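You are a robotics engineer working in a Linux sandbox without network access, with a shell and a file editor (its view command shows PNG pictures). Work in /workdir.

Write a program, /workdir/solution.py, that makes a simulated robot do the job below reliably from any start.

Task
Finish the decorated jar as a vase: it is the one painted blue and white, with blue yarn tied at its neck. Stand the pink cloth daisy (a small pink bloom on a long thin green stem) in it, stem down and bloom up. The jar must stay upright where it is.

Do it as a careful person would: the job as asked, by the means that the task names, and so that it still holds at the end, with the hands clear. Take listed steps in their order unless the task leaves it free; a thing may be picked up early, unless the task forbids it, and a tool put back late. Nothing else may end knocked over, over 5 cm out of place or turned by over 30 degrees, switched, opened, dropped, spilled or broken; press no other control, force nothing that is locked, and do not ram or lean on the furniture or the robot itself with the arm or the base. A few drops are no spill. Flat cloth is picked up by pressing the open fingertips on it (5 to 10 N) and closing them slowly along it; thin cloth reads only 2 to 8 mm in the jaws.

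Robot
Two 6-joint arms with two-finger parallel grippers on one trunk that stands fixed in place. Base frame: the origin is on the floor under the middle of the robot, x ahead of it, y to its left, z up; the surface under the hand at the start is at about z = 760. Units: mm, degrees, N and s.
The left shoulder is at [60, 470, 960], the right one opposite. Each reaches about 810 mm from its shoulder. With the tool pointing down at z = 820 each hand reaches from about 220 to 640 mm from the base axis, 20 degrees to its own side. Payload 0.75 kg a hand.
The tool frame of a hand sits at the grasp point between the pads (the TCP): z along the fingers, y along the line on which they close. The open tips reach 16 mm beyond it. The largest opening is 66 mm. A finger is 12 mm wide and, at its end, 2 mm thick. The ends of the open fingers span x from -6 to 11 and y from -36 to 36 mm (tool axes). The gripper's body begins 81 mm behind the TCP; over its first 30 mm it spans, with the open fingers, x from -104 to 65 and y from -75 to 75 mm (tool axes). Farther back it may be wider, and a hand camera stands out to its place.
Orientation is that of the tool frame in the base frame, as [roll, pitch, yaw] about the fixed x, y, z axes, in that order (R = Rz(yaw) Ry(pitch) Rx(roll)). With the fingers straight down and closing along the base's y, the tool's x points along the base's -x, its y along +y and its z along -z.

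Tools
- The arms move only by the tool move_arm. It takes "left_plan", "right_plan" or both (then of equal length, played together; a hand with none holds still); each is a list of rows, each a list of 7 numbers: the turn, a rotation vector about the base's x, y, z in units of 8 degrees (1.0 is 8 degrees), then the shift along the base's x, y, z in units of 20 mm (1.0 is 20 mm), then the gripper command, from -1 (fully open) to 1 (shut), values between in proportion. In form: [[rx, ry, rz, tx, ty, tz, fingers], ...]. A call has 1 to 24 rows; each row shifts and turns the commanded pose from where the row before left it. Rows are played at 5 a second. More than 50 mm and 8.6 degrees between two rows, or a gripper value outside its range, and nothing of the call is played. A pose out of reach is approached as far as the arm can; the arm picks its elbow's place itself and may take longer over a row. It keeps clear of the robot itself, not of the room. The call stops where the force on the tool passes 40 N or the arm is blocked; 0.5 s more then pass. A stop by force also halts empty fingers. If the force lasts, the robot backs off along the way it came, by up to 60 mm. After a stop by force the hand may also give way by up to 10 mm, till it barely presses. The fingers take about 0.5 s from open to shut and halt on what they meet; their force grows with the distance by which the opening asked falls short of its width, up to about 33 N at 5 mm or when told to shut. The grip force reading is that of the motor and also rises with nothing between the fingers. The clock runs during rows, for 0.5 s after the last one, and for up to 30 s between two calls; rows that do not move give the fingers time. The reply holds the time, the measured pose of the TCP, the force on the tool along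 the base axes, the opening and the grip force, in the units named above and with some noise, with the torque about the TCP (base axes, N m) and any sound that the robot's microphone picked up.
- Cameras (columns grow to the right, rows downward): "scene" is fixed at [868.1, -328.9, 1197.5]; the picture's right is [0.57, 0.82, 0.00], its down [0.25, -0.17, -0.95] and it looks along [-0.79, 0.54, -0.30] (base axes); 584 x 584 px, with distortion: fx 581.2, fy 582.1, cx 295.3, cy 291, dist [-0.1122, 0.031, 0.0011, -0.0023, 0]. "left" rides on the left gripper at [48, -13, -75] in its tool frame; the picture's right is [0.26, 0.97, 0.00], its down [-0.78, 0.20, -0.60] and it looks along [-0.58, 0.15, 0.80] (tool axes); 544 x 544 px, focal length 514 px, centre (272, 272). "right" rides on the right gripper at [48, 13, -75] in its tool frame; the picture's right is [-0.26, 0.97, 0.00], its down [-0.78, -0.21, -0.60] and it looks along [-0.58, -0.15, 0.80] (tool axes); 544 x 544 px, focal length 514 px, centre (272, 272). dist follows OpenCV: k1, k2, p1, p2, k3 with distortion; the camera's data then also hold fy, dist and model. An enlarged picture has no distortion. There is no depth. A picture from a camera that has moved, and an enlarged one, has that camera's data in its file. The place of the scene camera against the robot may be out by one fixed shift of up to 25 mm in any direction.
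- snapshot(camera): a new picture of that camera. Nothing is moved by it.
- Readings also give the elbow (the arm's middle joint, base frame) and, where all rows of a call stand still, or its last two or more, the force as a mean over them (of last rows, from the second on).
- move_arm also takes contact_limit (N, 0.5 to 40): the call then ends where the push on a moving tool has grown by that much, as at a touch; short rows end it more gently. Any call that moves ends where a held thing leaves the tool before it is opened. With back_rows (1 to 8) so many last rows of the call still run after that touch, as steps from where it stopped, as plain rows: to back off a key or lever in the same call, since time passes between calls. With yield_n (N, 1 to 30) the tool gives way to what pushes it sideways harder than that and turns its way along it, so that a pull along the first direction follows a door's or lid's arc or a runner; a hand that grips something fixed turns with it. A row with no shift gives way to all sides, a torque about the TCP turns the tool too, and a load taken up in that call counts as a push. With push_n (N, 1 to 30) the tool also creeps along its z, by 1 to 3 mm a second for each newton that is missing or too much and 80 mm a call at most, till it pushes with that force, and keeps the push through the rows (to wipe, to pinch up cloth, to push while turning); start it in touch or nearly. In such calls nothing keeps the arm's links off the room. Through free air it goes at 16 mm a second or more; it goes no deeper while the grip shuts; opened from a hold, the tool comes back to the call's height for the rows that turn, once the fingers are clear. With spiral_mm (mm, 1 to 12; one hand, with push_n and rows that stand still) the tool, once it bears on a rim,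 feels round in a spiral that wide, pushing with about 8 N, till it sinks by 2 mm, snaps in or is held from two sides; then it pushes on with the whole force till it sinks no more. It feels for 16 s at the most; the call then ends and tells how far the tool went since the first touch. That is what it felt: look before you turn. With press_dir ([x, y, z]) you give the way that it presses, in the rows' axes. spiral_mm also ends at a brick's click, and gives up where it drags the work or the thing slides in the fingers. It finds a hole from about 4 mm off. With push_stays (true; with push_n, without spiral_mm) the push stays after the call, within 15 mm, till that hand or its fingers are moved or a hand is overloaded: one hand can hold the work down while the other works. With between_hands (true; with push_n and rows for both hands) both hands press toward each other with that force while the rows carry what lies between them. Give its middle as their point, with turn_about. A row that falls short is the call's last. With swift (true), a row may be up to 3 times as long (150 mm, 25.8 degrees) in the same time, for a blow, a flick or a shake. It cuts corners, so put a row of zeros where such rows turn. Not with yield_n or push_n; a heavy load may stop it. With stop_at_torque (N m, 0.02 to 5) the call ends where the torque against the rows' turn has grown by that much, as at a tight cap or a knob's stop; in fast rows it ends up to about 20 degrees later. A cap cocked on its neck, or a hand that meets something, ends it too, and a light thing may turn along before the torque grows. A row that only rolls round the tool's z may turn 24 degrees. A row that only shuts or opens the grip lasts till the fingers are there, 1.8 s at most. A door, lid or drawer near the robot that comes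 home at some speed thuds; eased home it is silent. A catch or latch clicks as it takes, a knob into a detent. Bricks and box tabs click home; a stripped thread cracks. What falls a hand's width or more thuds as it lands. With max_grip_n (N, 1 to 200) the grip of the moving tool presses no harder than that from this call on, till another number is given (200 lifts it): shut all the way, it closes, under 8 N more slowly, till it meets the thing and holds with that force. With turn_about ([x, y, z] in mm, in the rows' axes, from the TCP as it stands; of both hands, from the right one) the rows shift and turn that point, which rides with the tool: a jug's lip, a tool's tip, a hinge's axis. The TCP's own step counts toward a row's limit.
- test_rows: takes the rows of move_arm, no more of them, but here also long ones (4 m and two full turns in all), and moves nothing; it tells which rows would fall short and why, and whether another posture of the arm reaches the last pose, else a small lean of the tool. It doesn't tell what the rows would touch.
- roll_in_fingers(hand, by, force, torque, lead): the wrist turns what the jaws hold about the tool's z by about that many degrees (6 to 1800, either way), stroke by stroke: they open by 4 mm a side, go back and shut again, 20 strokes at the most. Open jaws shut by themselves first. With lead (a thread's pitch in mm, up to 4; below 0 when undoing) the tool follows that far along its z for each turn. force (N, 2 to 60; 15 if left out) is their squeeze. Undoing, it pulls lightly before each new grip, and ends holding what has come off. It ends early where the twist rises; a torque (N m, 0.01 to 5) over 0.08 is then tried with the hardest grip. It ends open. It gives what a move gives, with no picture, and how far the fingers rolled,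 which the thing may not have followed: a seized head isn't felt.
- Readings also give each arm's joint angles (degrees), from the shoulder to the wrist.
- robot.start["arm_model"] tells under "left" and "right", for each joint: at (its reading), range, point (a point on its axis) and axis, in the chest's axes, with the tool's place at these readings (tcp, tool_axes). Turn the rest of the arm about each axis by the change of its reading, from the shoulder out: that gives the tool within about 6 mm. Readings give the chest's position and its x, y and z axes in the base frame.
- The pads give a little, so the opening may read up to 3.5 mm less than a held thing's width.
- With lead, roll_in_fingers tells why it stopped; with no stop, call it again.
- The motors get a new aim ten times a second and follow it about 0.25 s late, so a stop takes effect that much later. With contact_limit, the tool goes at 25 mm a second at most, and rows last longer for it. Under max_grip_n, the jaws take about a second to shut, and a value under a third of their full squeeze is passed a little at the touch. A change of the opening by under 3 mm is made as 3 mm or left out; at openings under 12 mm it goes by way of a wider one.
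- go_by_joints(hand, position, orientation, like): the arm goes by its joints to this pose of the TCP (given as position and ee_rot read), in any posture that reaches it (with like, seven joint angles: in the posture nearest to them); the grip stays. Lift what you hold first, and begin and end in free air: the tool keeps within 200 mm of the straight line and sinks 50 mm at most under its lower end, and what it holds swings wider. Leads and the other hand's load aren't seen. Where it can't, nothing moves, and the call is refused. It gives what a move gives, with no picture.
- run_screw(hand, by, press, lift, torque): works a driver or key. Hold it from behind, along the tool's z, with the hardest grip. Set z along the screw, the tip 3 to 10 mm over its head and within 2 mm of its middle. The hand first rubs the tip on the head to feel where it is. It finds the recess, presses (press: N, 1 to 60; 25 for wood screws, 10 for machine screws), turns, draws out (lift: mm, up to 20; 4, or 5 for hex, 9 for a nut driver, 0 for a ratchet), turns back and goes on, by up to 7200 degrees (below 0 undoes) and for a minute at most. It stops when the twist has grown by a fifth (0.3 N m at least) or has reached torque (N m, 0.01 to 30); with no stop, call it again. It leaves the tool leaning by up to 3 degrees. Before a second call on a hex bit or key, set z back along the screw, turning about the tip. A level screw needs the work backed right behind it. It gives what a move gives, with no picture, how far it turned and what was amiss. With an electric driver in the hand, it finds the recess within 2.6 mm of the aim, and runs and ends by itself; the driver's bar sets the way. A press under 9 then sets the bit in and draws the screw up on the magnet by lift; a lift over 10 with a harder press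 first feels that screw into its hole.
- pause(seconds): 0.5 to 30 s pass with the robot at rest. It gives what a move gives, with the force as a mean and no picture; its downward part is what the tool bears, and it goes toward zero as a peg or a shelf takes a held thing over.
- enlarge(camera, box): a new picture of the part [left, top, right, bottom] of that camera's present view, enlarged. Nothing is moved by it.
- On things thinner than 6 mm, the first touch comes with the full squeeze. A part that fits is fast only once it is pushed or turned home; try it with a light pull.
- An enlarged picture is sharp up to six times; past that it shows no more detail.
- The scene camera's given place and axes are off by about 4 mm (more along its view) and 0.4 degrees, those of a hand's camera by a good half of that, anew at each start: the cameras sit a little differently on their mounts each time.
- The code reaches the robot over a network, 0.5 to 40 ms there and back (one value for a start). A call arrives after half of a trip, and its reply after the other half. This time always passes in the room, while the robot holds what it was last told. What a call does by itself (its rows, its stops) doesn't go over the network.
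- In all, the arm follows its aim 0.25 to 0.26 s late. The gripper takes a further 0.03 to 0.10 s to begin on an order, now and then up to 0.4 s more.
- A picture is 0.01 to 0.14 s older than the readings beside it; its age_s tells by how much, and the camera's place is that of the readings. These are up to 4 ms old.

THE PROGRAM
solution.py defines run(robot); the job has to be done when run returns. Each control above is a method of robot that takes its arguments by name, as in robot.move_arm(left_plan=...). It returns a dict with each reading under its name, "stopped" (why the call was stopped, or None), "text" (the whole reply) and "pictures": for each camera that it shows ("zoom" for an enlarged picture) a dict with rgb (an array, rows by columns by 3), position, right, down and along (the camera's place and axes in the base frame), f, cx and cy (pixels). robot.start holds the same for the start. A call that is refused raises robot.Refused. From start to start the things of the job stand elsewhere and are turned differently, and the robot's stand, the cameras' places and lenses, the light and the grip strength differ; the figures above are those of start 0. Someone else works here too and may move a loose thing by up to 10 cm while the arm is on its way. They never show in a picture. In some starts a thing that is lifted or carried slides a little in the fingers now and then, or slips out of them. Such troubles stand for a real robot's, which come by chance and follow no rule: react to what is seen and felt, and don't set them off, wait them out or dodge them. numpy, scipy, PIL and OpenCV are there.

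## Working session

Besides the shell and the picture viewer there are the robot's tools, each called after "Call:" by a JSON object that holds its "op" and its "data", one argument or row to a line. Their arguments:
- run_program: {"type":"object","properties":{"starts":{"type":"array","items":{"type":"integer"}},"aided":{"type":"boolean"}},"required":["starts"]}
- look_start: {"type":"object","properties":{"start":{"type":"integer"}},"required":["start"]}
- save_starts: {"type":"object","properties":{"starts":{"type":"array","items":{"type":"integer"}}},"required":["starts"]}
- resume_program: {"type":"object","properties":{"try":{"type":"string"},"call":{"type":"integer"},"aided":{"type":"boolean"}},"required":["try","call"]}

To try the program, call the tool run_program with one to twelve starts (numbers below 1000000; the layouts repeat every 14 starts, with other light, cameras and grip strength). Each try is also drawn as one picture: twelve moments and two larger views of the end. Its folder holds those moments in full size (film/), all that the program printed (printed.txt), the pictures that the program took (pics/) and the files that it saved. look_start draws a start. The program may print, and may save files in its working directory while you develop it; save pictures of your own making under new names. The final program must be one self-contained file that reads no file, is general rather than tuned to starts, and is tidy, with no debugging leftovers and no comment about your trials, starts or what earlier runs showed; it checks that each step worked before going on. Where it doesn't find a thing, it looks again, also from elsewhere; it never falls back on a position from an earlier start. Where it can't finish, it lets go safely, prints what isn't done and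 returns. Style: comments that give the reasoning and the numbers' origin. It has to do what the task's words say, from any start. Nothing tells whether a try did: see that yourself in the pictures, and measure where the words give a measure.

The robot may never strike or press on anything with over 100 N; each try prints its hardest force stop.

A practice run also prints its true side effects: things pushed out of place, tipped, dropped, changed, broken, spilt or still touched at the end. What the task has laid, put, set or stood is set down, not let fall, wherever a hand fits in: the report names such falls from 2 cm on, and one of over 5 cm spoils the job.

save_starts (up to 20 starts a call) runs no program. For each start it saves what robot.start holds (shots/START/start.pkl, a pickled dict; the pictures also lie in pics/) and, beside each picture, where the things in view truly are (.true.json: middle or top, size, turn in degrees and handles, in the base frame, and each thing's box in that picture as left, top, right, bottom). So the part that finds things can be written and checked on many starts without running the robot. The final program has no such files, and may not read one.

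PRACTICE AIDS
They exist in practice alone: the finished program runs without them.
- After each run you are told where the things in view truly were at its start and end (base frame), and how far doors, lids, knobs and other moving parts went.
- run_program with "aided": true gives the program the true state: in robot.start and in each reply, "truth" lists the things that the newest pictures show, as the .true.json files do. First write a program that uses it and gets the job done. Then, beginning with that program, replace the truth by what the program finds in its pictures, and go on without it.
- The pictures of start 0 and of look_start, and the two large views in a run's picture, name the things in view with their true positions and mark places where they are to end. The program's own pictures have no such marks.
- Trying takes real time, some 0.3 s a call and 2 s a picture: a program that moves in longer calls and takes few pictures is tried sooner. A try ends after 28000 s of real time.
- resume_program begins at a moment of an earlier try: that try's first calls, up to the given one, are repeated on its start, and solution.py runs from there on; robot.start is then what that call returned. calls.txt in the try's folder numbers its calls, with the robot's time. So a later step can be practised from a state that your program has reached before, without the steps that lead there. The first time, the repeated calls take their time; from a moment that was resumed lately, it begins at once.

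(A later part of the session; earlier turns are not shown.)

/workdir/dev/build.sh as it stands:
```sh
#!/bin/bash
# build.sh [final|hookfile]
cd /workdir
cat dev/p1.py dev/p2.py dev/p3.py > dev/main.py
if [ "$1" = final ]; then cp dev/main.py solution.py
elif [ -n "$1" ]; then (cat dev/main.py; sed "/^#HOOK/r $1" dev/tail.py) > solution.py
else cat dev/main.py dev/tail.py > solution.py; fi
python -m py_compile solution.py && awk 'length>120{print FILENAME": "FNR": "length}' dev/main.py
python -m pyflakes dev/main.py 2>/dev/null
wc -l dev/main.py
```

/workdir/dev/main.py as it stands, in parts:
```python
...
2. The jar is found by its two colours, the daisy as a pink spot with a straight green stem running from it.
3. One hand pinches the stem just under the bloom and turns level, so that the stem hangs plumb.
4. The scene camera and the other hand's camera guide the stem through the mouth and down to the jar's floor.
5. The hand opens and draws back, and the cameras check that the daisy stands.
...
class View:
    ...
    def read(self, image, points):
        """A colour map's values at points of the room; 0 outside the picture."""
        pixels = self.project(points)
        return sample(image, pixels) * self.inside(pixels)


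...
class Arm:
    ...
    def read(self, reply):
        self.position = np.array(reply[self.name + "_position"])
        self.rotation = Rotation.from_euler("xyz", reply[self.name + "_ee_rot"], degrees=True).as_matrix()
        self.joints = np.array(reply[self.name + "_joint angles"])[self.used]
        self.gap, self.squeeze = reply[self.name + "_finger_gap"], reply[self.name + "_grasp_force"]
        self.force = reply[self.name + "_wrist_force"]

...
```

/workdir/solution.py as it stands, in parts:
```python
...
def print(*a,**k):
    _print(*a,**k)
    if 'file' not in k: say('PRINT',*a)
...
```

```bash
cd /workdir && sed -n 1130,1519p dev/main.py
```

```text
    def enlarge(self, view, points, margin=45):
        """A sharper View round the points, or the same one if that would gain nothing."""
        pixels = view.project(points)
        if not view.inside(np.r_[pixels, [pixels.mean(0)]]).any():
            return view
        pad = margin * view.scale(points.mean(0))
        low, high = np.maximum(pixels.min(0) - pad, 0), np.minimum(pixels.max(0) + pad, view.size)
        half = max((high - low).max(), view.size[0] / 6) / 2  # Past six times there is no more detail.
        if half > 0.4 * view.size[0]:
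            return view
        middle = np.clip((low + high) / 2, half, view.size - half)
        return self.take(view.station.name, [int(v) for v in np.r_[middle - half, middle + half]])

    def look(self, arms, points=None):
        """New Views of the scene camera and of these hands, enlarged round the points.

        The jar is found anew each time, since someone may move it.
        """
        reply = self.robot.pause(seconds=0.5)  # Pictures are older than their readings; at rest that does no harm.
        for arm in self.arms:
            arm.read(reply)
        wide = [self.take(name) for name in ["scene"] + [arm.name for arm in arms]]
        close = wide if points is None else [self.enlarge(view, points) for view in wide]
        views = tied(list(dict.fromkeys(wide + close)))
        for view in views:
            self.cloth.add(view)
        jar = find_jar(views, self.in_reach)
        self.jar_seen = jar is not None
        if self.jar_seen:
            self.jar = jar
        return close

    def spot_daisy(self, views):
        """The resting daisy, or None if no view shows 40 mm of its stem, which is more than the print can feign."""
        def examine(view, bloom):
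            close = self.enlarge(view, bloom + DAISY_LENGTH * level(np.arange(0, 360, 30)), 10)
            bloom = min(blooms_at(close, bloom[2]), key=lambda b: distance(b, bloom), default=bloom)
            return resting_daisy(close, bloom)

        # A bloom may hang over the table's edge or be propped up. Two cameras have to agree on that, stem and all.
        for bloom in filter(self.in_reach, blooms_in_space(tied(views))):
            if abs(bloom[2] - LYING_Z) > 10 and TABLE_Z - 20 < bloom[2] < STANDING_Z - 30:
                best, second = sorted((examine(view, bloom) for view in tied(views)), key=lambda f: -f.seen)[:2]
                if best.seen > 40 and second.seen > 20 and angle_between(best.rod.axis, second.rod.axis) < 20:
                    return best.rod
        # To a single camera, a daisy in the jar looks like one that lies behind it.
        found = [examine(view, bloom) for view in views for bloom in filter(self.in_reach, blooms_at(view, LYING_Z))
                 if not self.maybe_in_jar or sight(view.eye, bloom, bloom_zone(self.jar)) > 0]
        best = max(found, key=lambda f: f.seen, default=None)
        return best.rod if best and best.seen > 40 else None

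    def stands(self):
        """Whether the daisy is seen standing in the jar. An arm may hide it, so the hands try other sides in turn."""
        middle = np.r_[self.jar[:2], STANDING_Z]
        points = np.r_[middle + 70 * level(np.arange(0, 360, 90)), [self.jar + 90 * UP]]
        views = []
        for arm in (self.free, self.hand, self.free, self.hand):
            if views and not self.aim(arm, middle, 30, points, [view.eye for view in views]):
                continue
            views = [v for v in views if v.station.name != "scene"] + tied(self.look([arm], points))
            if any(stands_in(self.jar, bloom, views) for bloom in blooms_in_space(views)):
                return True
        return False

    def search(self):
        """Yields at once, and then each time that a hand's camera has been pointed at another place.

        The places last known come first, then the rest of the cloth within reach, nearest first.
        """
        yield
        known = [p for p in (self.last_place, self.jar) if p is not None]
        first = (known + [self.hand.position])[0]
        rest = sorted(filter(self.in_reach, self.cloth.places()), key=lambda p: distance(p, first))
        seen = []
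        for place in known + rest:
            # From 420 mm a hand's camera takes in 220 mm to each side.
            if len(seen) < 12 and all(distance(place, p) > 170 for p in seen):
                seen.append(place)
                # Shut fingers hide the middle of the picture, so an open hand is preferred.
                arms = sorted(self.arms, key=lambda a: distance(a.shoulder, place) + 400 * (a.grip == SHUT))
                if any(self.aim(arm, place, 60) for arm in arms):
                    yield

    def locate(self):
        """Finds the jar and the resting daisy."""
        daisy = None
        for moves, _ in enumerate(self.search()):
            daisy = self.spot_daisy(self.look(self.arms)) or daisy
            if daisy and self.jar is not None:
                self.daisy, self.last_place = daisy, daisy.at(60)
                # Along a flat line of sight the scene camera's 25 mm make 80 on the table, too much for a hand
                # beside the jar. Till the cloth has tied it to a hand, up to three more looks are worth their time.
                if self.scene.station.matches or moves > 2:
                    return
        raise Trouble("the jar was not found" if self.jar is None else "the daisy was not found")

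    # ------------------------------------------------------------ picking up and laying down

    def follow_daisy(self, first):
        """Finds the resting daisy again from close by. Returns the hand's own View.

        That one has to show the stem: what error is left in its pose is the fingers' too, and cancels. The first
        look allows for the error of a far view. A shift along the stem shows only in the bloom, so that is needed as
        well, unless the hand has come so low that its picture ends short of it.
        """
        views = self.look(self.arms if first else [self.hand], self.daisy.ends())
        own = next(v for v in views if v.station is self.hand.station)
        pivot, slide, span = self.grasp.from_top, 35 if first else 15, (18, DAISY_LENGTH - 8)
        slack = np.array([25, 25, 3, 25, 25, 0.7])  # The tip is on the table, and the bloom nearly as high as thought.
        traces = traces_near([own], self.daisy, pivot, 20, slide, span)
        if traces:
            others = [v for v in tied(views) if v is not own]
            traces += traces_near(others, fuse(self.daisy, traces, slack), pivot, 8, 12, span)[:1]
            rod = fuse(self.daisy, traces, slack, 2 * slide)
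            fit, slid = slide_to_bloom([own] + others, rod, 2 * slide)
            if fit > 0.2 or not (first or own.shows(rod.top)):
                self.daisy = slid if fit > 0.2 else rod
                return own
        raise Trouble("the daisy is no longer where it was seen")

    def pick_up(self):
        """Takes the daisy by its stem and lifts it. False if it was only drawn in, and has to be taken anew."""
        if not any(reaches_jar(arm, self.jar) for arm in self.arms):
            raise Trouble("the jar is out of reach")
        failed = self.unfit + [pick for pick, top in self.picks if distance(top, self.daisy.top) < 20]
        plan = plan_pick(self.arms, self.daisy, self.jar, self.scene.eye, failed)
        if plan is None:
            raise Trouble("no hand can take the daisy where it lies")
        self.picks.append((plan, self.daisy.top))
        self.hand, self.grasp, self.headings = plan.arm, plan.grasp, []
        hand, self.free.grip = self.hand, OPEN
        # The free hand takes its post first, so that the daisy spends no more time in the air than it must.
        if not (plan.carry and self.watch_jar(plan.carry.postures(), [self.scene.eye])):
            self.park(self.free)
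        hand.grip = AJAR
        self.go(hand, plan.hover)
        # Down in stages, each corrected by a look, till a look from the lowest one moves the grasp by less than the
        # narrowed fingers allow. At 16 mm the fingertips are still above the stem.
        for stage, height in enumerate((40, 16, 16, 16, 16)):
            before = self.daisy.at(self.grasp.from_top)
            view = self.follow_daisy(first=stage == 0)
            pose = grasp_pose(self.daisy, self.grasp, yarn_under(view, self.daisy, self.grasp))
            position, rotation = hand.station.reading_for(*pose)
            # The hand's error is known now, so the margin that was kept for it may be used.
            if hand.solve(position, rotation, least=-5) is None:
                raise Trouble("the grasp is out of reach")
            if jar_gap(hand_balls(*pose), self.jar) < 0:
                raise Trouble("the jar is in the hand's way")
            self.way_out = [(position + (HOVER + 15) * UP, rotation)]
            hand.settle(*approach(position, rotation, height))
            if stage > 1 and distance(before, self.daisy.at(self.grasp.from_top)) < 8:
                break
        hand.fingers(NARROW)
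        # The hand's height is known to about 3 mm. That is too little for a stem that lies flat, or that has been
        # missed here before, so then the fingertips feel for the table.
        lies_flat = self.daisy.at(self.grasp.from_top)[2] < TABLE_Z + 10
        missed = any(distance(p, pose[0]) < 15 for p in self.pinches)
        for lower in (0, 2, 4, 6, 8) if lies_flat or missed else (0,):
            hand.settle(position - lower * UP, rotation, within=1.5)
            if hand.touches():
                break
        self.pinches.append(pose[0])
        hand.hold = self.pinched = self.daisy.held_by(*pose)
        hand.fingers(SHUT, max_grip_n=SQUEEZE)
        if lies_flat and self.draw_in(position, rotation):
            return False
        self.back_out()
        # A camera on the bloom's side sees the lifted bloom in line with where it lay, and is not asked.
        views = self.look([hand if self.grasp.side < 0 else self.free], self.daisy.ends())
        if slide_to_bloom(views, self.daisy, 10)[0] > 0.15 or not self.holds():
            # The fingers may have caught something else, so they open only when they are down again.
            self.put_down(position + 8 * UP, rotation)
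            raise Trouble("the daisy did not come up with the fingers")
        return True

    def draw_in(self, position, rotation):
        """Moves a daisy whose bloom hangs over the table's edge 60 mm in. False if there is no edge, or no room.

        Its stem lies flat and is held by the very ends of the fingers, too weakly to be lifted high beside an edge.
        On the cloth the bloom props the stem up for a deeper hold.
        """
        inward = self.cloth.inward(self.daisy.top)
        if inward is None:
            return False
        target = position + 60 * inward + max(LYING_Z - self.daisy.top[2], 0) * UP
        joints = self.hand.solve(target, rotation)
        if joints is None or jar_gap(self.hand.balls(joints), self.jar).min() < 10:
            return False
        self.hand.settle(position + (BLOOM_RADIUS + 10) * UP, rotation, within=6)  # The petals come over the edge.
        self.put_down(target, rotation)
        return True

    def put_down(self, position, rotation):
        """Lowers the hand to this pose over the table, opens it and lifts it away."""
        hand = self.hand
        self.way_out = [(position + (HOVER + 15) * UP, rotation)]
        # The last piece is not corrected, which could press on the table.
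        hand.settle(position + 12 * UP, rotation, within=3)
        hand.straight(position, rotation, step=5)
        hand.hold, self.maybe_in_jar = None, False
        hand.fingers(AJAR)
        self.back_out()

    def true_hold(self):
        """The daisy in the tool's true axes: it can swing about the pinch, but the pinch stays between the pads."""
        return self.pinched.turned(self.grasp.from_top, self.hand.hold.axis)

    def lay_down(self, to_take_again):
        """Lays the daisy on bare cloth near by; if asked, so that a hand can take it from there to the jar."""
        hand = self.hand
        held = hand.hold.placed(hand.position, hand.rotation)
        choices = [Rod.resting(np.r_[place[:2], LYING_Z], heading)
                   for place in filter(self.in_reach, self.cloth.places()) for heading in range(0, 360, 30)]
        choices.sort(key=lambda c: distance(c.top, [self.jar, held.top]).sum() + angle_between(c.axis, held.axis))
        ways = ways_to_lay(hand, self.true_hold(), filter(self.cloth.is_bare_round, choices), self.jar)
        for laid, pose, hover in itertools.islice(ways, 60):
            plan = plan_pick(self.arms, laid, self.jar, self.scene.eye) if to_take_again else None
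            if not to_take_again or (plan and plan.carry):
                self.go(hand, hover)
                self.look([hand])  # Tells the hand's error in this posture.
                self.check_hold()
                self.last_place = laid.at(60)
                return self.put_down(*hand.station.reading_for(*pose))
        raise Trouble("there is no place to lay the daisy down")

    def holds(self):
        """Whether the daisy is in the fingers.

        Fingers that squeeze and yet stay apart have it. But the pads give by as much as the stem is thick, so they
        may also read as if empty. Unless the robot has felt a slip, the hand's own camera is then asked for the piece
        that sticks out on its side, be it stem or bloom, and last the other cameras.
        """
        hand, pivot = self.hand, self.grasp.from_top
        if hand.gap > STEM_RADIUS / 2 and hand.squeeze > SQUEEZE / 3:
            return True
        if hand.slipped:
            return False
        view = View(self.robot.snapshot(camera=hand.name)["pictures"][hand.name], Station(hand.name, hand.position))
        rod = self.pinched.placed(hand.position, hand.rotation)
        span = pivot - self.grasp.side * np.array([12, 36])
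        # A quarter of that piece is more than chance gives; a held bloom fills 3 % of the picture.
        if trace(view, rod, pivot, unit(rod.at(pivot) - view.eye), 25, 6, span).seen > 6:
            return True
        if self.grasp.side > 0 and view.pink.mean() > 0.015:
            return True
        rod = hand.hold.placed(hand.position, hand.rotation)
        traces = traces_near(tied(self.look([self.free], rod.ends())), rod, pivot, 60, 32, (20, DAISY_LENGTH - 8))
        # The fingers may hide the bloom; then it takes more stem than would stick out of the jar.
        return any(t.seen > 100 or slide_to_bloom([t.view], t.rod, 40)[0] > 0.2 for t in traces)

    def check_hold(self):
        if not self.holds():
            self.hand.hold, self.last_place = None, np.r_[self.hand.position[:2], TABLE_Z]
            raise Trouble("the daisy has left the fingers")

    # ------------------------------------------------------------ standing it in the jar

    def measure(self, thorough):
        """Finds the held daisy with the cameras that stand by, and brings the hand's hold up to date.

        A thorough look allows for the hand's whole error and for a swing in the fingers, and needs the stem from
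        two sides and the jar as well. The others only follow the part that is still above the rim.
        Returns the Rod, and whether its bloom was seen.
        """
        self.check_hold()
        hand, pivot = self.hand, self.grasp.from_top
        guess = hand.hold.placed(hand.position, hand.rotation)
        span = pivot + 15, np.clip(guess.top[2] - TABLE_Z - JAR_HEIGHT, pivot + 45, DAISY_LENGTH - 8)
        swing, slide = (60, 32) if thorough else (15, 9)
        views, traces, tried = [], [], []
        for last in (False, False, True):
            from_scene, from_hand = self.look([self.free], np.r_[guess.ends(), [self.jar + 90 * UP]])
            new = [v for v in tied([from_scene, from_hand]) if all(distance(v.eye, old.eye) > 20 for old in views)]
            views += new
            tried.append(from_hand.eye)
            traces += traces_near(new, guess, pivot, swing, slide, span)
            # At 18 degrees between two views, half a millimetre in each makes 2 mm in depth.
            if not thorough or (spread_of(traces) > 18 and self.jar_seen):
                break
            if last or not self.watch_jar(None, [t.view.eye for t in traces] + tried):
                raise Trouble("the held stem and the jar were not seen from two sides")
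        rod = fuse(guess, traces)
        fit, slid = slide_to_bloom(views, rod, 40 if thorough else 20)
        rod = slid if fit > 0.15 else rod
        hand.hold = rod.held_by(hand.position, hand.rotation)
        return rod, fit > 0.15

    def bring_over_jar(self):
        """Carries the daisy till its stem hangs plumb, 25 mm over the mouth. Returns the fingers' heading.

        Returns None if this hold will not do: it is out of reach, too low for the rim, or has failed three times.
        """
        hand, heading, failed = self.hand, None, list(self.headings)
        self.look([self.free])
        for _ in range(8):
            if len(failed) > 2 or rim_gap(self.true_hold(), self.jar) < 0:
                return None
            usable = heading in dict(insertions(hand, hand.hold, self.jar))
            pose = upright_pose(hand.hold, heading, self.jar, JAR_HEIGHT + 25) if usable else None
            if pose and distance(pose[0], hand.position) < 70:
                hand.settle(*pose, step=12)
            else:
                carry = plan_carry(hand, hand.joints, hand.hold, self.jar, self.scene.eye, failed)
                if carry is None:
                    return None
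                heading, self.maybe_in_jar = carry.heading, True
                self.headings = failed + [heading]
                in_the_way = arm_gap(self.free.balls(), hand.balls(carry.postures())).min() < 20
                if in_the_way or not self.free.faces(np.r_[self.jar[:2], STANDING_Z]):
                    self.watch_jar(carry.postures(), [self.scene.eye])
                self.go(hand, carry.joints[0])
            rod, bloom_seen = self.measure(thorough=True)
            # That leaves the stem some 20 mm of the mouth to each side.
            if distance(rod.tip, self.jar + (JAR_HEIGHT + 25) * UP) < 6 and angle_between(rod.axis, UP) < 4:
                if not bloom_seen:  # The tip's height is reckoned from it; a wrong one would let the daisy fall.
                    raise Trouble("the bloom is not seen over the fingers")
                return heading
        raise Trouble("the stem does not come to rest over the mouth")

    def stand_in_jar(self, heading):
        """Lowers the stem to the jar's floor, lets go and draws the hand back."""
        hand, jar = self.hand, self.jar
        self.way_out = [upright_pose(hand.hold, heading, jar, JAR_HEIGHT + 40)]
        try:
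            # Looks when the tip is through the neck, and before the leaves get there.
            for height in (JAR_HEIGHT - 25, 55):
                hand.settle(*upright_pose(hand.hold, heading, jar, height), within=3)
                in_mouth = self.measure(thorough=False)[0].at_height(TABLE_Z + JAR_HEIGHT)
                # The hand now hides part of the jar, so only a plain shift of it is believed.
                if distance(self.jar, jar) > 20 or distance(in_mouth[:2], jar[:2]) > MOUTH_RADIUS - 10:
                    raise Trouble("the stem is not in the middle of the mouth")
            # The joints' friction is already taken up on this way down, and a correction could push the jar.
            for height, step in ((JAR_FLOOR + 14, 8), (JAR_FLOOR + 1, 4)):
                hand.straight(*upright_pose(hand.hold, heading, jar, height, LEAN), step)
        except Trouble:
            # A daisy that leaves the fingers here is in the jar, and lifting the hand could pull it out.
            if hand.hold and self.holds():
                raise
        hand.hold, self.last_place = None, self.jar
        back = hand.position - RETREAT * level(heading)
        self.way_out = [(back, hand.rotation), (back + RETREAT * UP, hand.rotation)]
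        hand.fingers(OPEN)
        self.back_out()

    # ------------------------------------------------------------ the whole

    def work(self):
        """One go at whatever is left of the job. True when the daisy is seen standing in the jar."""
        self.back_out()
        if self.hand.hold:
            self.check_hold()
        elif self.maybe_in_jar and self.stands():
            return True
        else:
            self.locate()
            if not self.pick_up():
                return False
        heading = self.bring_over_jar()
        if heading is None:
            self.lay_down(to_take_again=True)
            self.unfit.append(self.picks.pop()[0])
            return False
        self.stand_in_jar(heading)
        return self.stands()

    def give_up(self):
        self.back_out()
        if self.hand.hold:
            self.lay_down(to_take_again=False)


def run(robot):
    failures = (Trouble, robot.Refused, np.linalg.LinAlgError, cv2.error)
    job, troubles = Job(robot), Counter()
    # Most troubles pass with another go; one that comes a fifth time will not.
    for _ in range(15):
        try:
            if job.work():
                print("The daisy stands in the jar.")
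                return
        except failures as trouble:
            print("Trouble:", trouble)
            troubles[str(trouble)] += 1
            if troubles[str(trouble)] == 5:
                break
    try:
        job.give_up()
    except failures as trouble:
        print("Trouble:", trouble)
    print("Not done: the daisy was not seen standing in the jar.")
```

Call:
{"op": "run_program", "data": {
  "starts": [1100,1101,1102,1103,1104,1105,1106,1107,1108,1109,1112,1118]
}}

```text
start 1100: the program ran to its end; ended at 73 s after 90 calls; force stops 0; side effects: none; picture: runs/062_start1100/film.png
truly, at the start (base frame, mm): cloth daisy middle [459.0, 78.0, 781.0], turned 7.0 degrees; leaf-patterned jar middle [489.0, -51.0, 827.0], turned 152.0 degrees
truly, at the end (base frame, mm): cloth daisy middle [490.0, -57.0, 869.0], turned -11.0 degrees; leaf-patterned jar middle [489.0, -51.0, 827.0], turned 152.0 degrees; length of yarn middle [618.0, -169.0, 768.0]
truly, parts that move: banding wheel head turns from 0 (shut) to 360 (open) degrees: -0 at the start, -0 to -0 on the way, -0 at the end
The daisy stands in the jar.
cpu 12

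start 1101: the program ran to its end; ended at 74 s after 81 calls; force stops 0; side effects: none; picture: runs/062_start1101/film.png
truly, at the start (base frame, mm): cloth daisy middle [333.0, 88.0, 781.0], turned -72.0 degrees; leaf-patterned jar middle [460.0, -29.0, 827.0], turned -79.0 degrees; length of yarn middle [328.0, 66.0, 764.0]
truly, at the end (base frame, mm): cloth daisy middle [460.0, -29.0, 869.0], turned -78.0 degrees; leaf-patterned jar middle [460.0, -29.0, 827.0], turned -79.0 degrees; length of yarn middle [328.0, 66.0, 764.0]; banding wheel head middle [630.0, 320.0, 814.0], turned to -0.0 degrees (shut 0.0, open 360.0); banding wheel middle [630.0, 320.0, 781.0], turned -90.0 degrees
truly, parts that move: banding wheel head turns from 0 (shut) to 360 (open) degrees: -0 at the start, -0 to -0 on the way, -0 at the end
The daisy stands in the jar.
cpu 13

start 1102: the program ran to its end; ended at 69 s after 79 calls; force stops 0; side effects: none; picture: runs/062_start1102/film.png
truly, at the start (base frame, mm): cloth daisy middle [370.0, 248.0, 781.0], turned -93.0 degrees; leaf-patterned jar middle [473.0, -84.0, 827.0], turned -82.0 degrees; length of yarn middle [358.0, 28.0, 710.0]
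truly, at the end (base frame, mm): cloth daisy middle [469.0, -86.0, 869.0], turned -77.0 degrees; leaf-patterned jar middle [473.0, -84.0, 827.0], turned -82.0 degrees; length of yarn middle [358.0, 28.0, 710.0]
truly, parts that move: banding wheel head turns from 0 (shut) to 360 (open) degrees: -0 at the start, -0 to -0 on the way, -0 at the end
The daisy stands in the jar.
cpu 9

start 1103: the program ran to its end; ended at 82 s after 87 calls; force stops 0; side effects: none; picture: runs/062_start1103/film.png
truly, at the start (base frame, mm): cloth daisy middle [443.0, 162.0, 781.0], turned -106.0 degrees; leaf-patterned jar middle [503.0, -88.0, 827.0], turned -121.0 degrees; length of yarn middle [468.0, 69.0, 762.0]
truly, at the end (base frame, mm): cloth daisy middle [504.0, -91.0, 869.0], turned -27.0 degrees; leaf-patterned jar middle [503.0, -88.0, 827.0], turned -121.0 degrees; length of yarn middle [468.0, 69.0, 762.0]
truly, parts that move: banding wheel head turns from 0 (shut) to 360 (open) degrees: -0 at the start, -0 to -0 on the way, -0 at the end
The daisy stands in the jar.
cpu 12

start 1104: the program ran to its end; ended at 111 s after 131 calls; force stops 0; side effects: none; picture: runs/062_start1104/film.png
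truly, at the start (base frame, mm): cloth daisy middle [361.0, 141.0, 775.0], turned -168.0 degrees; leaf-patterned jar middle [468.0, -87.0, 827.0], turned -109.0 degrees; length of yarn middle [401.0, 55.0, 732.0]
truly, at the end (base frame, mm): cloth daisy middle [458.0, -91.0, 867.0], turned -73.0 degrees; leaf-patterned jar middle [468.0, -87.0, 827.0], turned -109.0 degrees; length of yarn middle [401.0, 55.0, 732.0]; banding wheel head middle [680.0, 270.0, 814.0], turned to -0.0 degrees (shut 0.0, open 360.0)
truly, parts that move: banding wheel head turns from 0 (shut) to 360 (open) degrees: -0 at the start, -0 to -0 on the way, -0 at the end
The daisy stands in the jar.
cpu 13

start 1105: the program ran to its end; ended at 80 s after 85 calls; force stops 0; side effects: none; picture: runs/062_start1105/film.png
truly, at the start (base frame, mm): cloth daisy middle [427.0, -12.0, 781.0], turned 146.0 degrees; leaf-patterned jar middle [479.0, -318.0, 827.0], turned 106.0 degrees; banding wheel head middle [630.0, 120.0, 814.0], turned to -0.0 degrees (shut 0.0, open 360.0)
truly, at the end (base frame, mm): cloth daisy middle [478.0, -319.0, 869.0], turned 96.0 degrees; leaf-patterned jar middle [479.0, -318.0, 827.0], turned 106.0 degrees; length of yarn middle [618.0, -401.0, 767.0]; pearl flower middle [595.0, -744.0, 762.0], turned 80.0 degrees
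truly, parts that move: banding wheel head turns from 0 (shut) to 360 (open) degrees: -0 at the start, -0 to -0 on the way, -0 at the end
The daisy stands in the jar.
cpu 12

start 1106: the program ran to its end; ended at 76 s after 78 calls; force stops 0; side effects: none; picture: runs/062_start1106/film.png
truly, at the start (base frame, mm): cloth daisy middle [455.0, 115.0, 781.0], turned 91.0 degrees; leaf-patterned jar middle [405.0, -64.0, 827.0], turned -32.0 degrees; banding wheel head middle [630.0, 320.0, 814.0], turned to -0.0 degrees (shut 0.0, open 360.0); square glass jar middle [565.0, 495.0, 822.0], turned -90.0 degrees; banding wheel middle [630.0, 320.0, 781.0], turned -90.0 degrees
truly, at the end (base frame, mm): cloth daisy middle [404.0, -67.0, 868.0], turned -43.0 degrees; leaf-patterned jar middle [405.0, -64.0, 827.0], turned -32.0 degrees
truly, parts that move: banding wheel head turns from 0 (shut) to 360 (open) degrees: -0 at the start, -0 to -0 on the way, -0 at the end
The daisy stands in the jar.
cpu 12

start 1107: the program ran to its end; ended at 69 s after 73 calls; force stops 0; side effects: none; picture: runs/062_start1107/film.png
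truly, at the start (base frame, mm): cloth daisy middle [405.0, 232.0, 781.0], turned -93.0 degrees; leaf-patterned jar middle [536.0, -87.0, 827.0], turned 67.0 degrees; banding wheel head middle [630.0, 320.0, 814.0], turned to -0.0 degrees (shut 0.0, open 360.0); banding wheel middle [630.0, 320.0, 781.0], turned -90.0 degrees; square glass jar middle [565.0, 495.0, 822.0], turned -90.0 degrees
truly, at the end (base frame, mm): cloth daisy middle [539.0, -82.0, 869.0], turned -38.0 degrees; leaf-patterned jar middle [536.0, -87.0, 827.0], turned 67.0 degrees; length of yarn middle [592.0, -238.0, 767.0]; banding wheel head middle [630.0, 320.0, 814.0], turned to -0.0 degrees (shut 0.0, open 360.0); banding wheel middle [630.0, 320.0, 781.0], turned -90.0 degrees; blue paint pot lid middle [805.0, 245.0, 818.0], turned -80.0 degrees
truly, parts that move: banding wheel head turns from 0 (shut) to 360 (open) degrees: -0 at the start, -0 to -0 on the way, -0 at the end; white tea light button slides from 0 (shut) to 2 (open) mm: -0 at the start, -0 to -0 on the way, -0 at the end
The daisy stands in the jar.
cpu 12

start 1108: the program ran to its end; ended at 73 s after 72 calls; force stops 0; side effects: none; picture: runs/062_start1108/film.png
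truly, at the start (base frame, mm): cloth daisy middle [216.0, -702.0, 781.0], turned -162.0 degrees; leaf-patterned jar middle [34.0, -927.0, 827.0], turned 44.0 degrees
truly, at the end (base frame, mm): cloth daisy middle [30.0, -923.0, 869.0], turned -155.0 degrees; leaf-patterned jar middle [34.0, -927.0, 827.0], turned 44.0 degrees; length of yarn middle [27.0, -1088.0, 767.0]; banding wheel head middle [420.0, -1030.0, 814.0], turned to -0.0 degrees (shut 0.0, open 360.0); banding wheel middle [420.0, -1030.0, 781.0], turned -180.0 degrees; blue paint pot lid middle [345.0, -1205.0, 818.0], turned -170.0 degrees
truly, parts that move: banding wheel head turns from 0 (shut) to 360 (open) degrees: -0 at the start, -0 to -0 on the way, -0 at the end
The daisy stands in the jar.
cpu 9

start 1109: the program ran to its end; ended at 68 s after 72 calls; force stops 0; side effects: none; picture: runs/062_start1109/film.png
truly, at the start (base frame, mm): cloth daisy middle [390.0, 196.0, 780.0], turned -137.0 degrees; leaf-patterned jar middle [545.0, 79.0, 827.0], turned 99.0 degrees; length of yarn middle [465.0, 102.0, 767.0]
truly, at the end (base frame, mm): cloth daisy middle [543.0, 77.0, 870.0], turned -86.0 degrees; leaf-patterned jar middle [545.0, 79.0, 827.0], turned 99.0 degrees; length of yarn middle [465.0, 102.0, 767.0]; banding wheel head middle [630.0, 520.0, 814.0], turned to -0.0 degrees (shut 0.0, open 360.0)
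truly, parts that move: banding wheel head turns from 0 (shut) to 360 (open) degrees: -0 at the start, -0 to -0 on the way, -0 at the end; white tea light button slides from 0 (shut) to 2 (open) mm: -0 at the start, -0 to -0 on the way, -0 at the end
The daisy stands in the jar.
cpu 12

start 1112: the program ran to its end; ended at 90 s after 104 calls; force stops 0; side effects: none; picture: runs/062_start1112/film.png
truly, at the start (base frame, mm): cloth daisy middle [498.0, 105.0, 781.0], turned 75.0 degrees; leaf-patterned jar middle [458.0, -85.0, 827.0], turned 63.0 degrees
truly, at the end (base frame, mm): cloth daisy middle [457.0, -89.0, 868.0], turned 3.0 degrees; leaf-patterned jar middle [458.0, -85.0, 827.0], turned 63.0 degrees; length of yarn middle [486.0, -242.0, 707.0]
truly, parts that move: banding wheel head turns from 0 (shut) to 360 (open) degrees: -0 at the start, -0 to -0 on the way, -0 at the end
Trouble: the daisy is no longer where it was seen
The daisy stands in the jar.
cpu 13

start 1118: the program ran to its end; ended at 122 s after 129 calls; force stops 0; side effects: none; picture: runs/062_start1118/film.png
truly, at the start (base frame, mm): cloth daisy middle [361.0, 141.0, 775.0], turned -168.0 degrees; leaf-patterned jar middle [468.0, -87.0, 827.0], turned -109.0 degrees; length of yarn middle [401.0, 55.0, 732.0]
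truly, at the end (base frame, mm): cloth daisy middle [475.0, -106.0, 858.0], turned -73.0 degrees; leaf-patterned jar middle [468.0, -87.0, 827.0], turned -109.0 degrees; length of yarn middle [401.0, 53.0, 732.0]
truly, parts that move: banding wheel head turns from 0 (shut) to 360 (open) degrees: -0 at the start, -0 to -0 on the way, -0 at the end
The daisy stands in the jar.
cpu 13
```

```bash
cd /workdir && python3 dev/audit.py 62 2>&1 | tail -30
```

```text
062_start1104 L12 slid -12.5; force 19 pick_up
062_start1105 L13 force 14 pick_up
062_start1109 L3 slid 7.8; bloomfit 0.05
062_start1112 L6 the daisy is no longer where it was seen; slid -7.8
12 runs
```

View /workdir/runs/062_start1118/film.png

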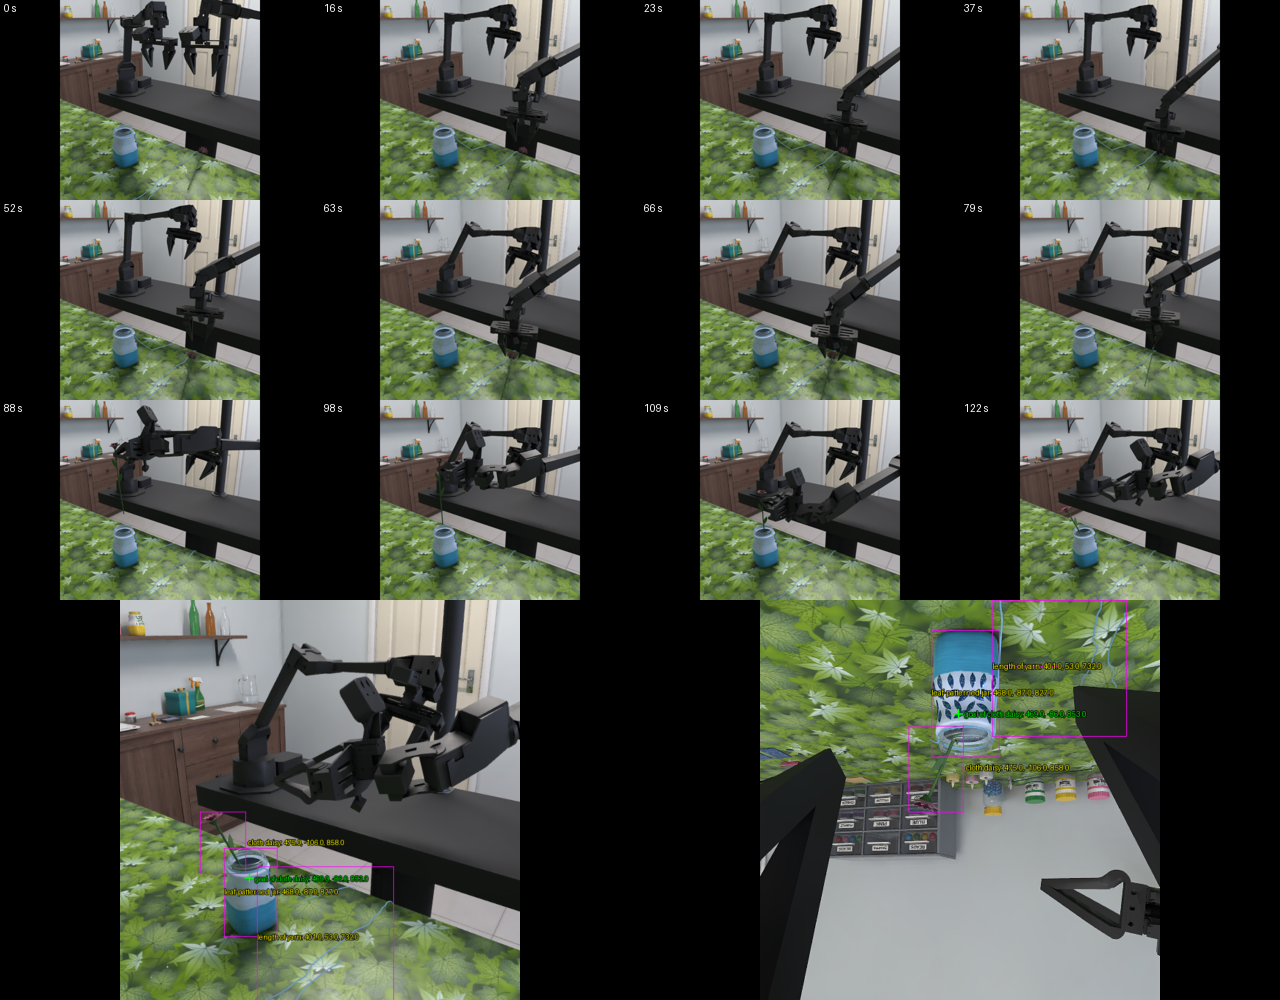

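```bash
cd /workdir && cp dev/main.py dev/main_v7.py && python3 - <<'E'
p='dev/p1.py'
s=open(p).read()
old="3. One hand pinches the stem just under the bloom and turns level, so that the stem hangs plumb.\n"
new=("3. One hand pinches the stem just under the bloom and turns level, so that the stem hangs plumb. A daisy that\n"
     "   hangs over the table's edge, or that no hand can take to the jar as it lies, is first laid in a better place.\n")
assert s.count(old)==1
open(p,'w').write(s.replace(old,new))
print("edited")
E
dev/build.sh final && cmp solution.py dev/main.py && echo same && grep -nE "open\(|pickle|truth|\.json|imwrite|\.save|import os|import time|sleep|TODO|debug|start [0-9]|trial|earlier run" solution.py; grep -n "print(" solution.py; head -14 solution.py; tail -22 solution.py; md5sum solution.py
```

```text
edited
1520 dev/main.py
same
1509:                print("The daisy stands in the jar.")
1512:            print("Trouble:", trouble)
1519:        print("Trouble:", trouble)
1520:    print("Not done: the daisy was not seen standing in the jar.")
"""Stands the pink cloth daisy in the blue and white jar.

The arms are soft and their readings are some degrees off, so nothing is placed by readings alone:

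1. The print of the table cloth ties all pictures together and gives the true pose of each camera and hand.
2. The jar is found by its two colours, the daisy as a pink spot with a straight green stem running from it.
3. One hand pinches the stem just under the bloom and turns level, so that the stem hangs plumb. A daisy that
   hangs over the table's edge, or that no hand can take to the jar as it lies, is first laid in a better place.
4. The scene camera and the other hand's camera guide the stem through the mouth and down to the jar's floor.
5. The hand opens and draws back, and the cameras check that the daisy stands.

A step that fails raises Trouble; the hand backs out and the job goes on from what is then seen.
Units are mm and degrees, places are in the base frame, and a pose is (position, rotation matrix).
"""
            self.lay_down(to_take_again=False)


def run(robot):
    failures = (Trouble, robot.Refused, np.linalg.LinAlgError, cv2.error)
    job, troubles = Job(robot), Counter()
    # Most troubles pass with another go; one that comes a fifth time will not.
    for _ in range(15):
        try:
            if job.work():
                print("The daisy stands in the jar.")
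                return
        except failures as trouble:
            print("Trouble:", trouble)
            troubles[str(trouble)] += 1
            if troubles[str(trouble)] == 5:
                break
    try:
        job.give_up()
    except failures as trouble:
        print("Trouble:", trouble)
    print("Not done: the daisy was not seen standing in the jar.")
73454961eaec89f9f39ab4421c53856b  solution.py
```

Call:
{"op": "run_program", "data": {
  "starts": [1120,1121,1122,1123,1124,1125,1126,1127,1128,1129,1130,1131]
}}

```text
start 1120: the program ran to its end; ended at 95 s after 108 calls; force stops 0; side effects: none; picture: runs/063_start1120/film.png
truly, at the start (base frame, mm): cloth daisy middle [455.0, 115.0, 781.0], turned 91.0 degrees; leaf-patterned jar middle [405.0, -64.0, 827.0], turned -32.0 degrees
truly, at the end (base frame, mm): cloth daisy middle [404.0, -67.0, 869.0], turned -31.0 degrees; leaf-patterned jar middle [405.0, -64.0, 827.0], turned -32.0 degrees
truly, parts that move: banding wheel head turns from 0 (shut) to 360 (open) degrees: -0 at the start, -0 to -0 on the way, -0 at the end
The daisy stands in the jar.

start 1121: the program ran to its end; ended at 71 s after 75 calls; force stops 0; side effects: none; picture: runs/063_start1121/film.png
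truly, at the start (base frame, mm): cloth daisy middle [405.0, 232.0, 781.0], turned -93.0 degrees; leaf-patterned jar middle [536.0, -87.0, 827.0], turned 67.0 degrees
truly, at the end (base frame, mm): cloth daisy middle [530.0, -90.0, 868.0], turned -61.0 degrees; leaf-patterned jar middle [536.0, -87.0, 827.0], turned 67.0 degrees; length of yarn middle [592.0, -238.0, 767.0]; banding wheel head middle [630.0, 320.0, 814.0], turned to -0.0 degrees (shut 0.0, open 360.0); banding wheel middle [630.0, 320.0, 781.0], turned -90.0 degrees
truly, parts that move: banding wheel head turns from 0 (shut) to 360 (open) degrees: -0 at the start, -0 to -0 on the way, -0 at the end
The daisy stands in the jar.

start 1122: the program ran to its end; ended at 75 s after 76 calls; force stops 0; side effects: none; picture: runs/063_start1122/film.png
truly, at the start (base frame, mm): cloth daisy middle [216.0, -702.0, 781.0], turned -162.0 degrees; leaf-patterned jar middle [34.0, -927.0, 827.0], turned 44.0 degrees
truly, at the end (base frame, mm): cloth daisy middle [36.0, -934.0, 869.0], turned -155.0 degrees; leaf-patterned jar middle [34.0, -927.0, 827.0], turned 44.0 degrees; length of yarn middle [27.0, -1088.0, 767.0]; banding wheel head middle [420.0, -1030.0, 814.0], turned to -0.0 degrees (shut 0.0, open 360.0); banding wheel middle [420.0, -1030.0, 781.0], turned -180.0 degrees; blue paint pot lid middle [345.0, -1205.0, 818.0], turned -170.0 degrees
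truly, parts that move: banding wheel head turns from 0 (shut) to 360 (open) degrees: -0 at the start, -0 to -0 on the way, -0 at the end; white tea light button slides from 0 (shut) to 2 (open) mm: -0 at the start, -0 to -0 on the way, -0 at the end
The daisy stands in the jar.

start 1123: the program ran to its end; ended at 74 s after 82 calls; force stops 0; side effects: none; picture: runs/063_start1123/film.png
truly, at the start (base frame, mm): cloth daisy middle [390.0, 196.0, 780.0], turned -137.0 degrees; leaf-patterned jar middle [545.0, 79.0, 827.0], turned 99.0 degrees; length of yarn middle [465.0, 102.0, 767.0]; banding wheel head middle [630.0, 520.0, 814.0], turned to -0.0 degrees (shut 0.0, open 360.0); banding wheel middle [630.0, 520.0, 781.0], turned -90.0 degrees
truly, at the end (base frame, mm): cloth daisy middle [545.0, 77.0, 869.0], turned -70.0 degrees; leaf-patterned jar middle [545.0, 79.0, 827.0], turned 99.0 degrees; length of yarn middle [465.0, 103.0, 767.0]; banding wheel head middle [630.0, 520.0, 814.0], turned to -0.0 degrees (shut 0.0, open 360.0)
truly, parts that move: banding wheel head turns from 0 (shut) to 360 (open) degrees: -0 at the start, -0 to -0 on the way, -0 at the end
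The daisy stands in the jar.

start 1124: the program ran to its end; ended at 66 s after 75 calls; force stops 0; side effects: none; picture: runs/063_start1124/film.png
truly, at the start (base frame, mm): cloth daisy middle [406.0, 242.0, 781.0], turned -35.0 degrees; leaf-patterned jar middle [411.0, -44.0, 827.0], turned 176.0 degrees; length of yarn middle [536.0, 59.0, 767.0]
truly, at the end (base frame, mm): cloth daisy middle [413.0, -46.0, 869.0], turned -100.0 degrees; leaf-patterned jar middle [411.0, -44.0, 827.0], turned 176.0 degrees; length of yarn middle [536.0, 59.0, 767.0]
truly, parts that move: banding wheel head turns from 0 (shut) to 360 (open) degrees: -0 at the start, -0 to -0 on the way, -0 at the end
The daisy stands in the jar.

start 1125: the program ran to its end; ended at 75 s after 80 calls; force stops 0; side effects: none; picture: runs/063_start1125/film.png
truly, at the start (base frame, mm): cloth daisy middle [377.0, 164.0, 781.0], turned -150.0 degrees; leaf-patterned jar middle [488.0, -59.0, 827.0], turned -97.0 degrees; length of yarn middle [396.0, 74.0, 752.0]; banding wheel head middle [630.0, 320.0, 814.0], turned to -0.0 degrees (shut 0.0, open 360.0)
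truly, at the end (base frame, mm): cloth daisy middle [484.0, -59.0, 869.0], turned -72.0 degrees; leaf-patterned jar middle [488.0, -59.0, 827.0], turned -97.0 degrees; length of yarn middle [396.0, 74.0, 752.0]; banding wheel head middle [630.0, 320.0, 814.0], turned to -0.0 degrees (shut 0.0, open 360.0); banding wheel middle [630.0, 320.0, 781.0], turned -90.0 degrees
truly, parts that move: banding wheel head turns from 0 (shut) to 360 (open) degrees: -0 at the start, -0 to -0 on the way, -0 at the end
The daisy stands in the jar.

start 1126: the program ran to its end; ended at 84 s after 104 calls; force stops 0; side effects: none; picture: runs/063_start1126/film.png
truly, at the start (base frame, mm): cloth daisy middle [498.0, 105.0, 781.0], turned 75.0 degrees; leaf-patterned jar middle [458.0, -85.0, 827.0], turned 63.0 degrees
truly, at the end (base frame, mm): cloth daisy middle [458.0, -85.0, 869.0], turned -27.0 degrees; leaf-patterned jar middle [458.0, -85.0, 827.0], turned 63.0 degrees; length of yarn middle [487.0, -241.0, 708.0]
truly, parts that move: banding wheel head turns from 0 (shut) to 360 (open) degrees: -0 at the start, -0 to -0 on the way, -0 at the end
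Trouble: the daisy is no longer where it was seen
The daisy stands in the jar.

start 1127: the program ran to its end; ended at 78 s after 91 calls; force stops 0; side effects: none; picture: runs/063_start1127/film.png
truly, at the start (base frame, mm): cloth daisy middle [419.0, 76.0, 781.0], turned 98.0 degrees; leaf-patterned jar middle [443.0, -114.0, 827.0], turned 1.0 degrees; length of yarn middle [327.0, -226.0, 767.0]; banding wheel head middle [630.0, 220.0, 814.0], turned to -0.0 degrees (shut 0.0, open 360.0); square glass jar middle [565.0, 395.0, 822.0], turned -90.0 degrees
truly, at the end (base frame, mm): cloth daisy middle [442.0, -115.0, 869.0], turned -21.0 degrees; leaf-patterned jar middle [443.0, -114.0, 827.0], turned 1.0 degrees; length of yarn middle [327.0, -226.0, 767.0]
truly, parts that move: banding wheel head turns from 0 (shut) to 360 (open) degrees: -0 at the start, -0 to -0 on the way, -0 at the end
The daisy stands in the jar.

start 1128: the program ran to its end; ended at 73 s after 85 calls; force stops 0; side effects: none; picture: runs/063_start1128/film.png
truly, at the start (base frame, mm): cloth daisy middle [459.0, 78.0, 781.0], turned 7.0 degrees; leaf-patterned jar middle [489.0, -51.0, 827.0], turned 152.0 degrees
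truly, at the end (base frame, mm): cloth daisy middle [492.0, -50.0, 869.0], turned -34.0 degrees; leaf-patterned jar middle [489.0, -51.0, 827.0], turned 152.0 degrees; length of yarn middle [618.0, -169.0, 768.0]
truly, parts that move: banding wheel head turns from 0 (shut) to 360 (open) degrees: -0 at the start, -0 to -0 on the way, -0 at the end
The daisy stands in the jar.

start 1129: the program ran to its end; ended at 69 s after 75 calls; force stops 0; side effects: none; picture: runs/063_start1129/film.png
truly, at the start (base frame, mm): cloth daisy middle [333.0, 88.0, 781.0], turned -72.0 degrees; leaf-patterned jar middle [460.0, -29.0, 827.0], turned -79.0 degrees; length of yarn middle [328.0, 66.0, 764.0]
truly, at the end (base frame, mm): cloth daisy middle [459.0, -33.0, 868.0], turned -15.0 degrees; leaf-patterned jar middle [460.0, -29.0, 827.0], turned -79.0 degrees; length of yarn middle [328.0, 66.0, 764.0]
truly, parts that move: banding wheel head turns from 0 (shut) to 360 (open) degrees: -0 at the start, -0 to -0 on the way, -0 at the end
The daisy stands in the jar.

start 1130: the program ran to its end; ended at 65 s after 71 calls; force stops 0; side effects: none; picture: runs/063_start1130/film.png
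truly, at the start (base frame, mm): cloth daisy middle [370.0, 247.0, 781.0], turned -93.0 degrees; leaf-patterned jar middle [472.0, -84.0, 827.0], turned -82.0 degrees; length of yarn middle [358.0, 28.0, 710.0]
truly, at the end (base frame, mm): cloth daisy middle [470.0, -85.0, 869.0], turned -73.0 degrees; leaf-patterned jar middle [472.0, -84.0, 827.0], turned -82.0 degrees; length of yarn middle [358.0, 28.0, 710.0]
truly, parts that move: banding wheel head turns from 0 (shut) to 360 (open) degrees: -0 at the start, -0 to -0 on the way, -0 at the end
The daisy stands in the jar.

start 1131: the program ran to its end; ended at 87 s after 93 calls; force stops 0; side effects: none; picture: runs/063_start1131/film.png
truly, at the start (base frame, mm): cloth daisy middle [443.0, 162.0, 781.0], turned -106.0 degrees; leaf-patterned jar middle [503.0, -88.0, 827.0], turned -121.0 degrees; length of yarn middle [468.0, 69.0, 762.0]
truly, at the end (base frame, mm): cloth daisy middle [505.0, -87.0, 868.0], turned -76.0 degrees; leaf-patterned jar middle [503.0, -88.0, 827.0], turned -121.0 degrees; length of yarn middle [468.0, 69.0, 762.0]; banding wheel head middle [680.0, 270.0, 814.0], turned to -0.0 degrees (shut 0.0, open 360.0)
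truly, parts that move: banding wheel head turns from 0 (shut) to 360 (open) degrees: -0 at the start, -0 to -0 on the way, -0 at the end
The daisy stands in the jar.
```

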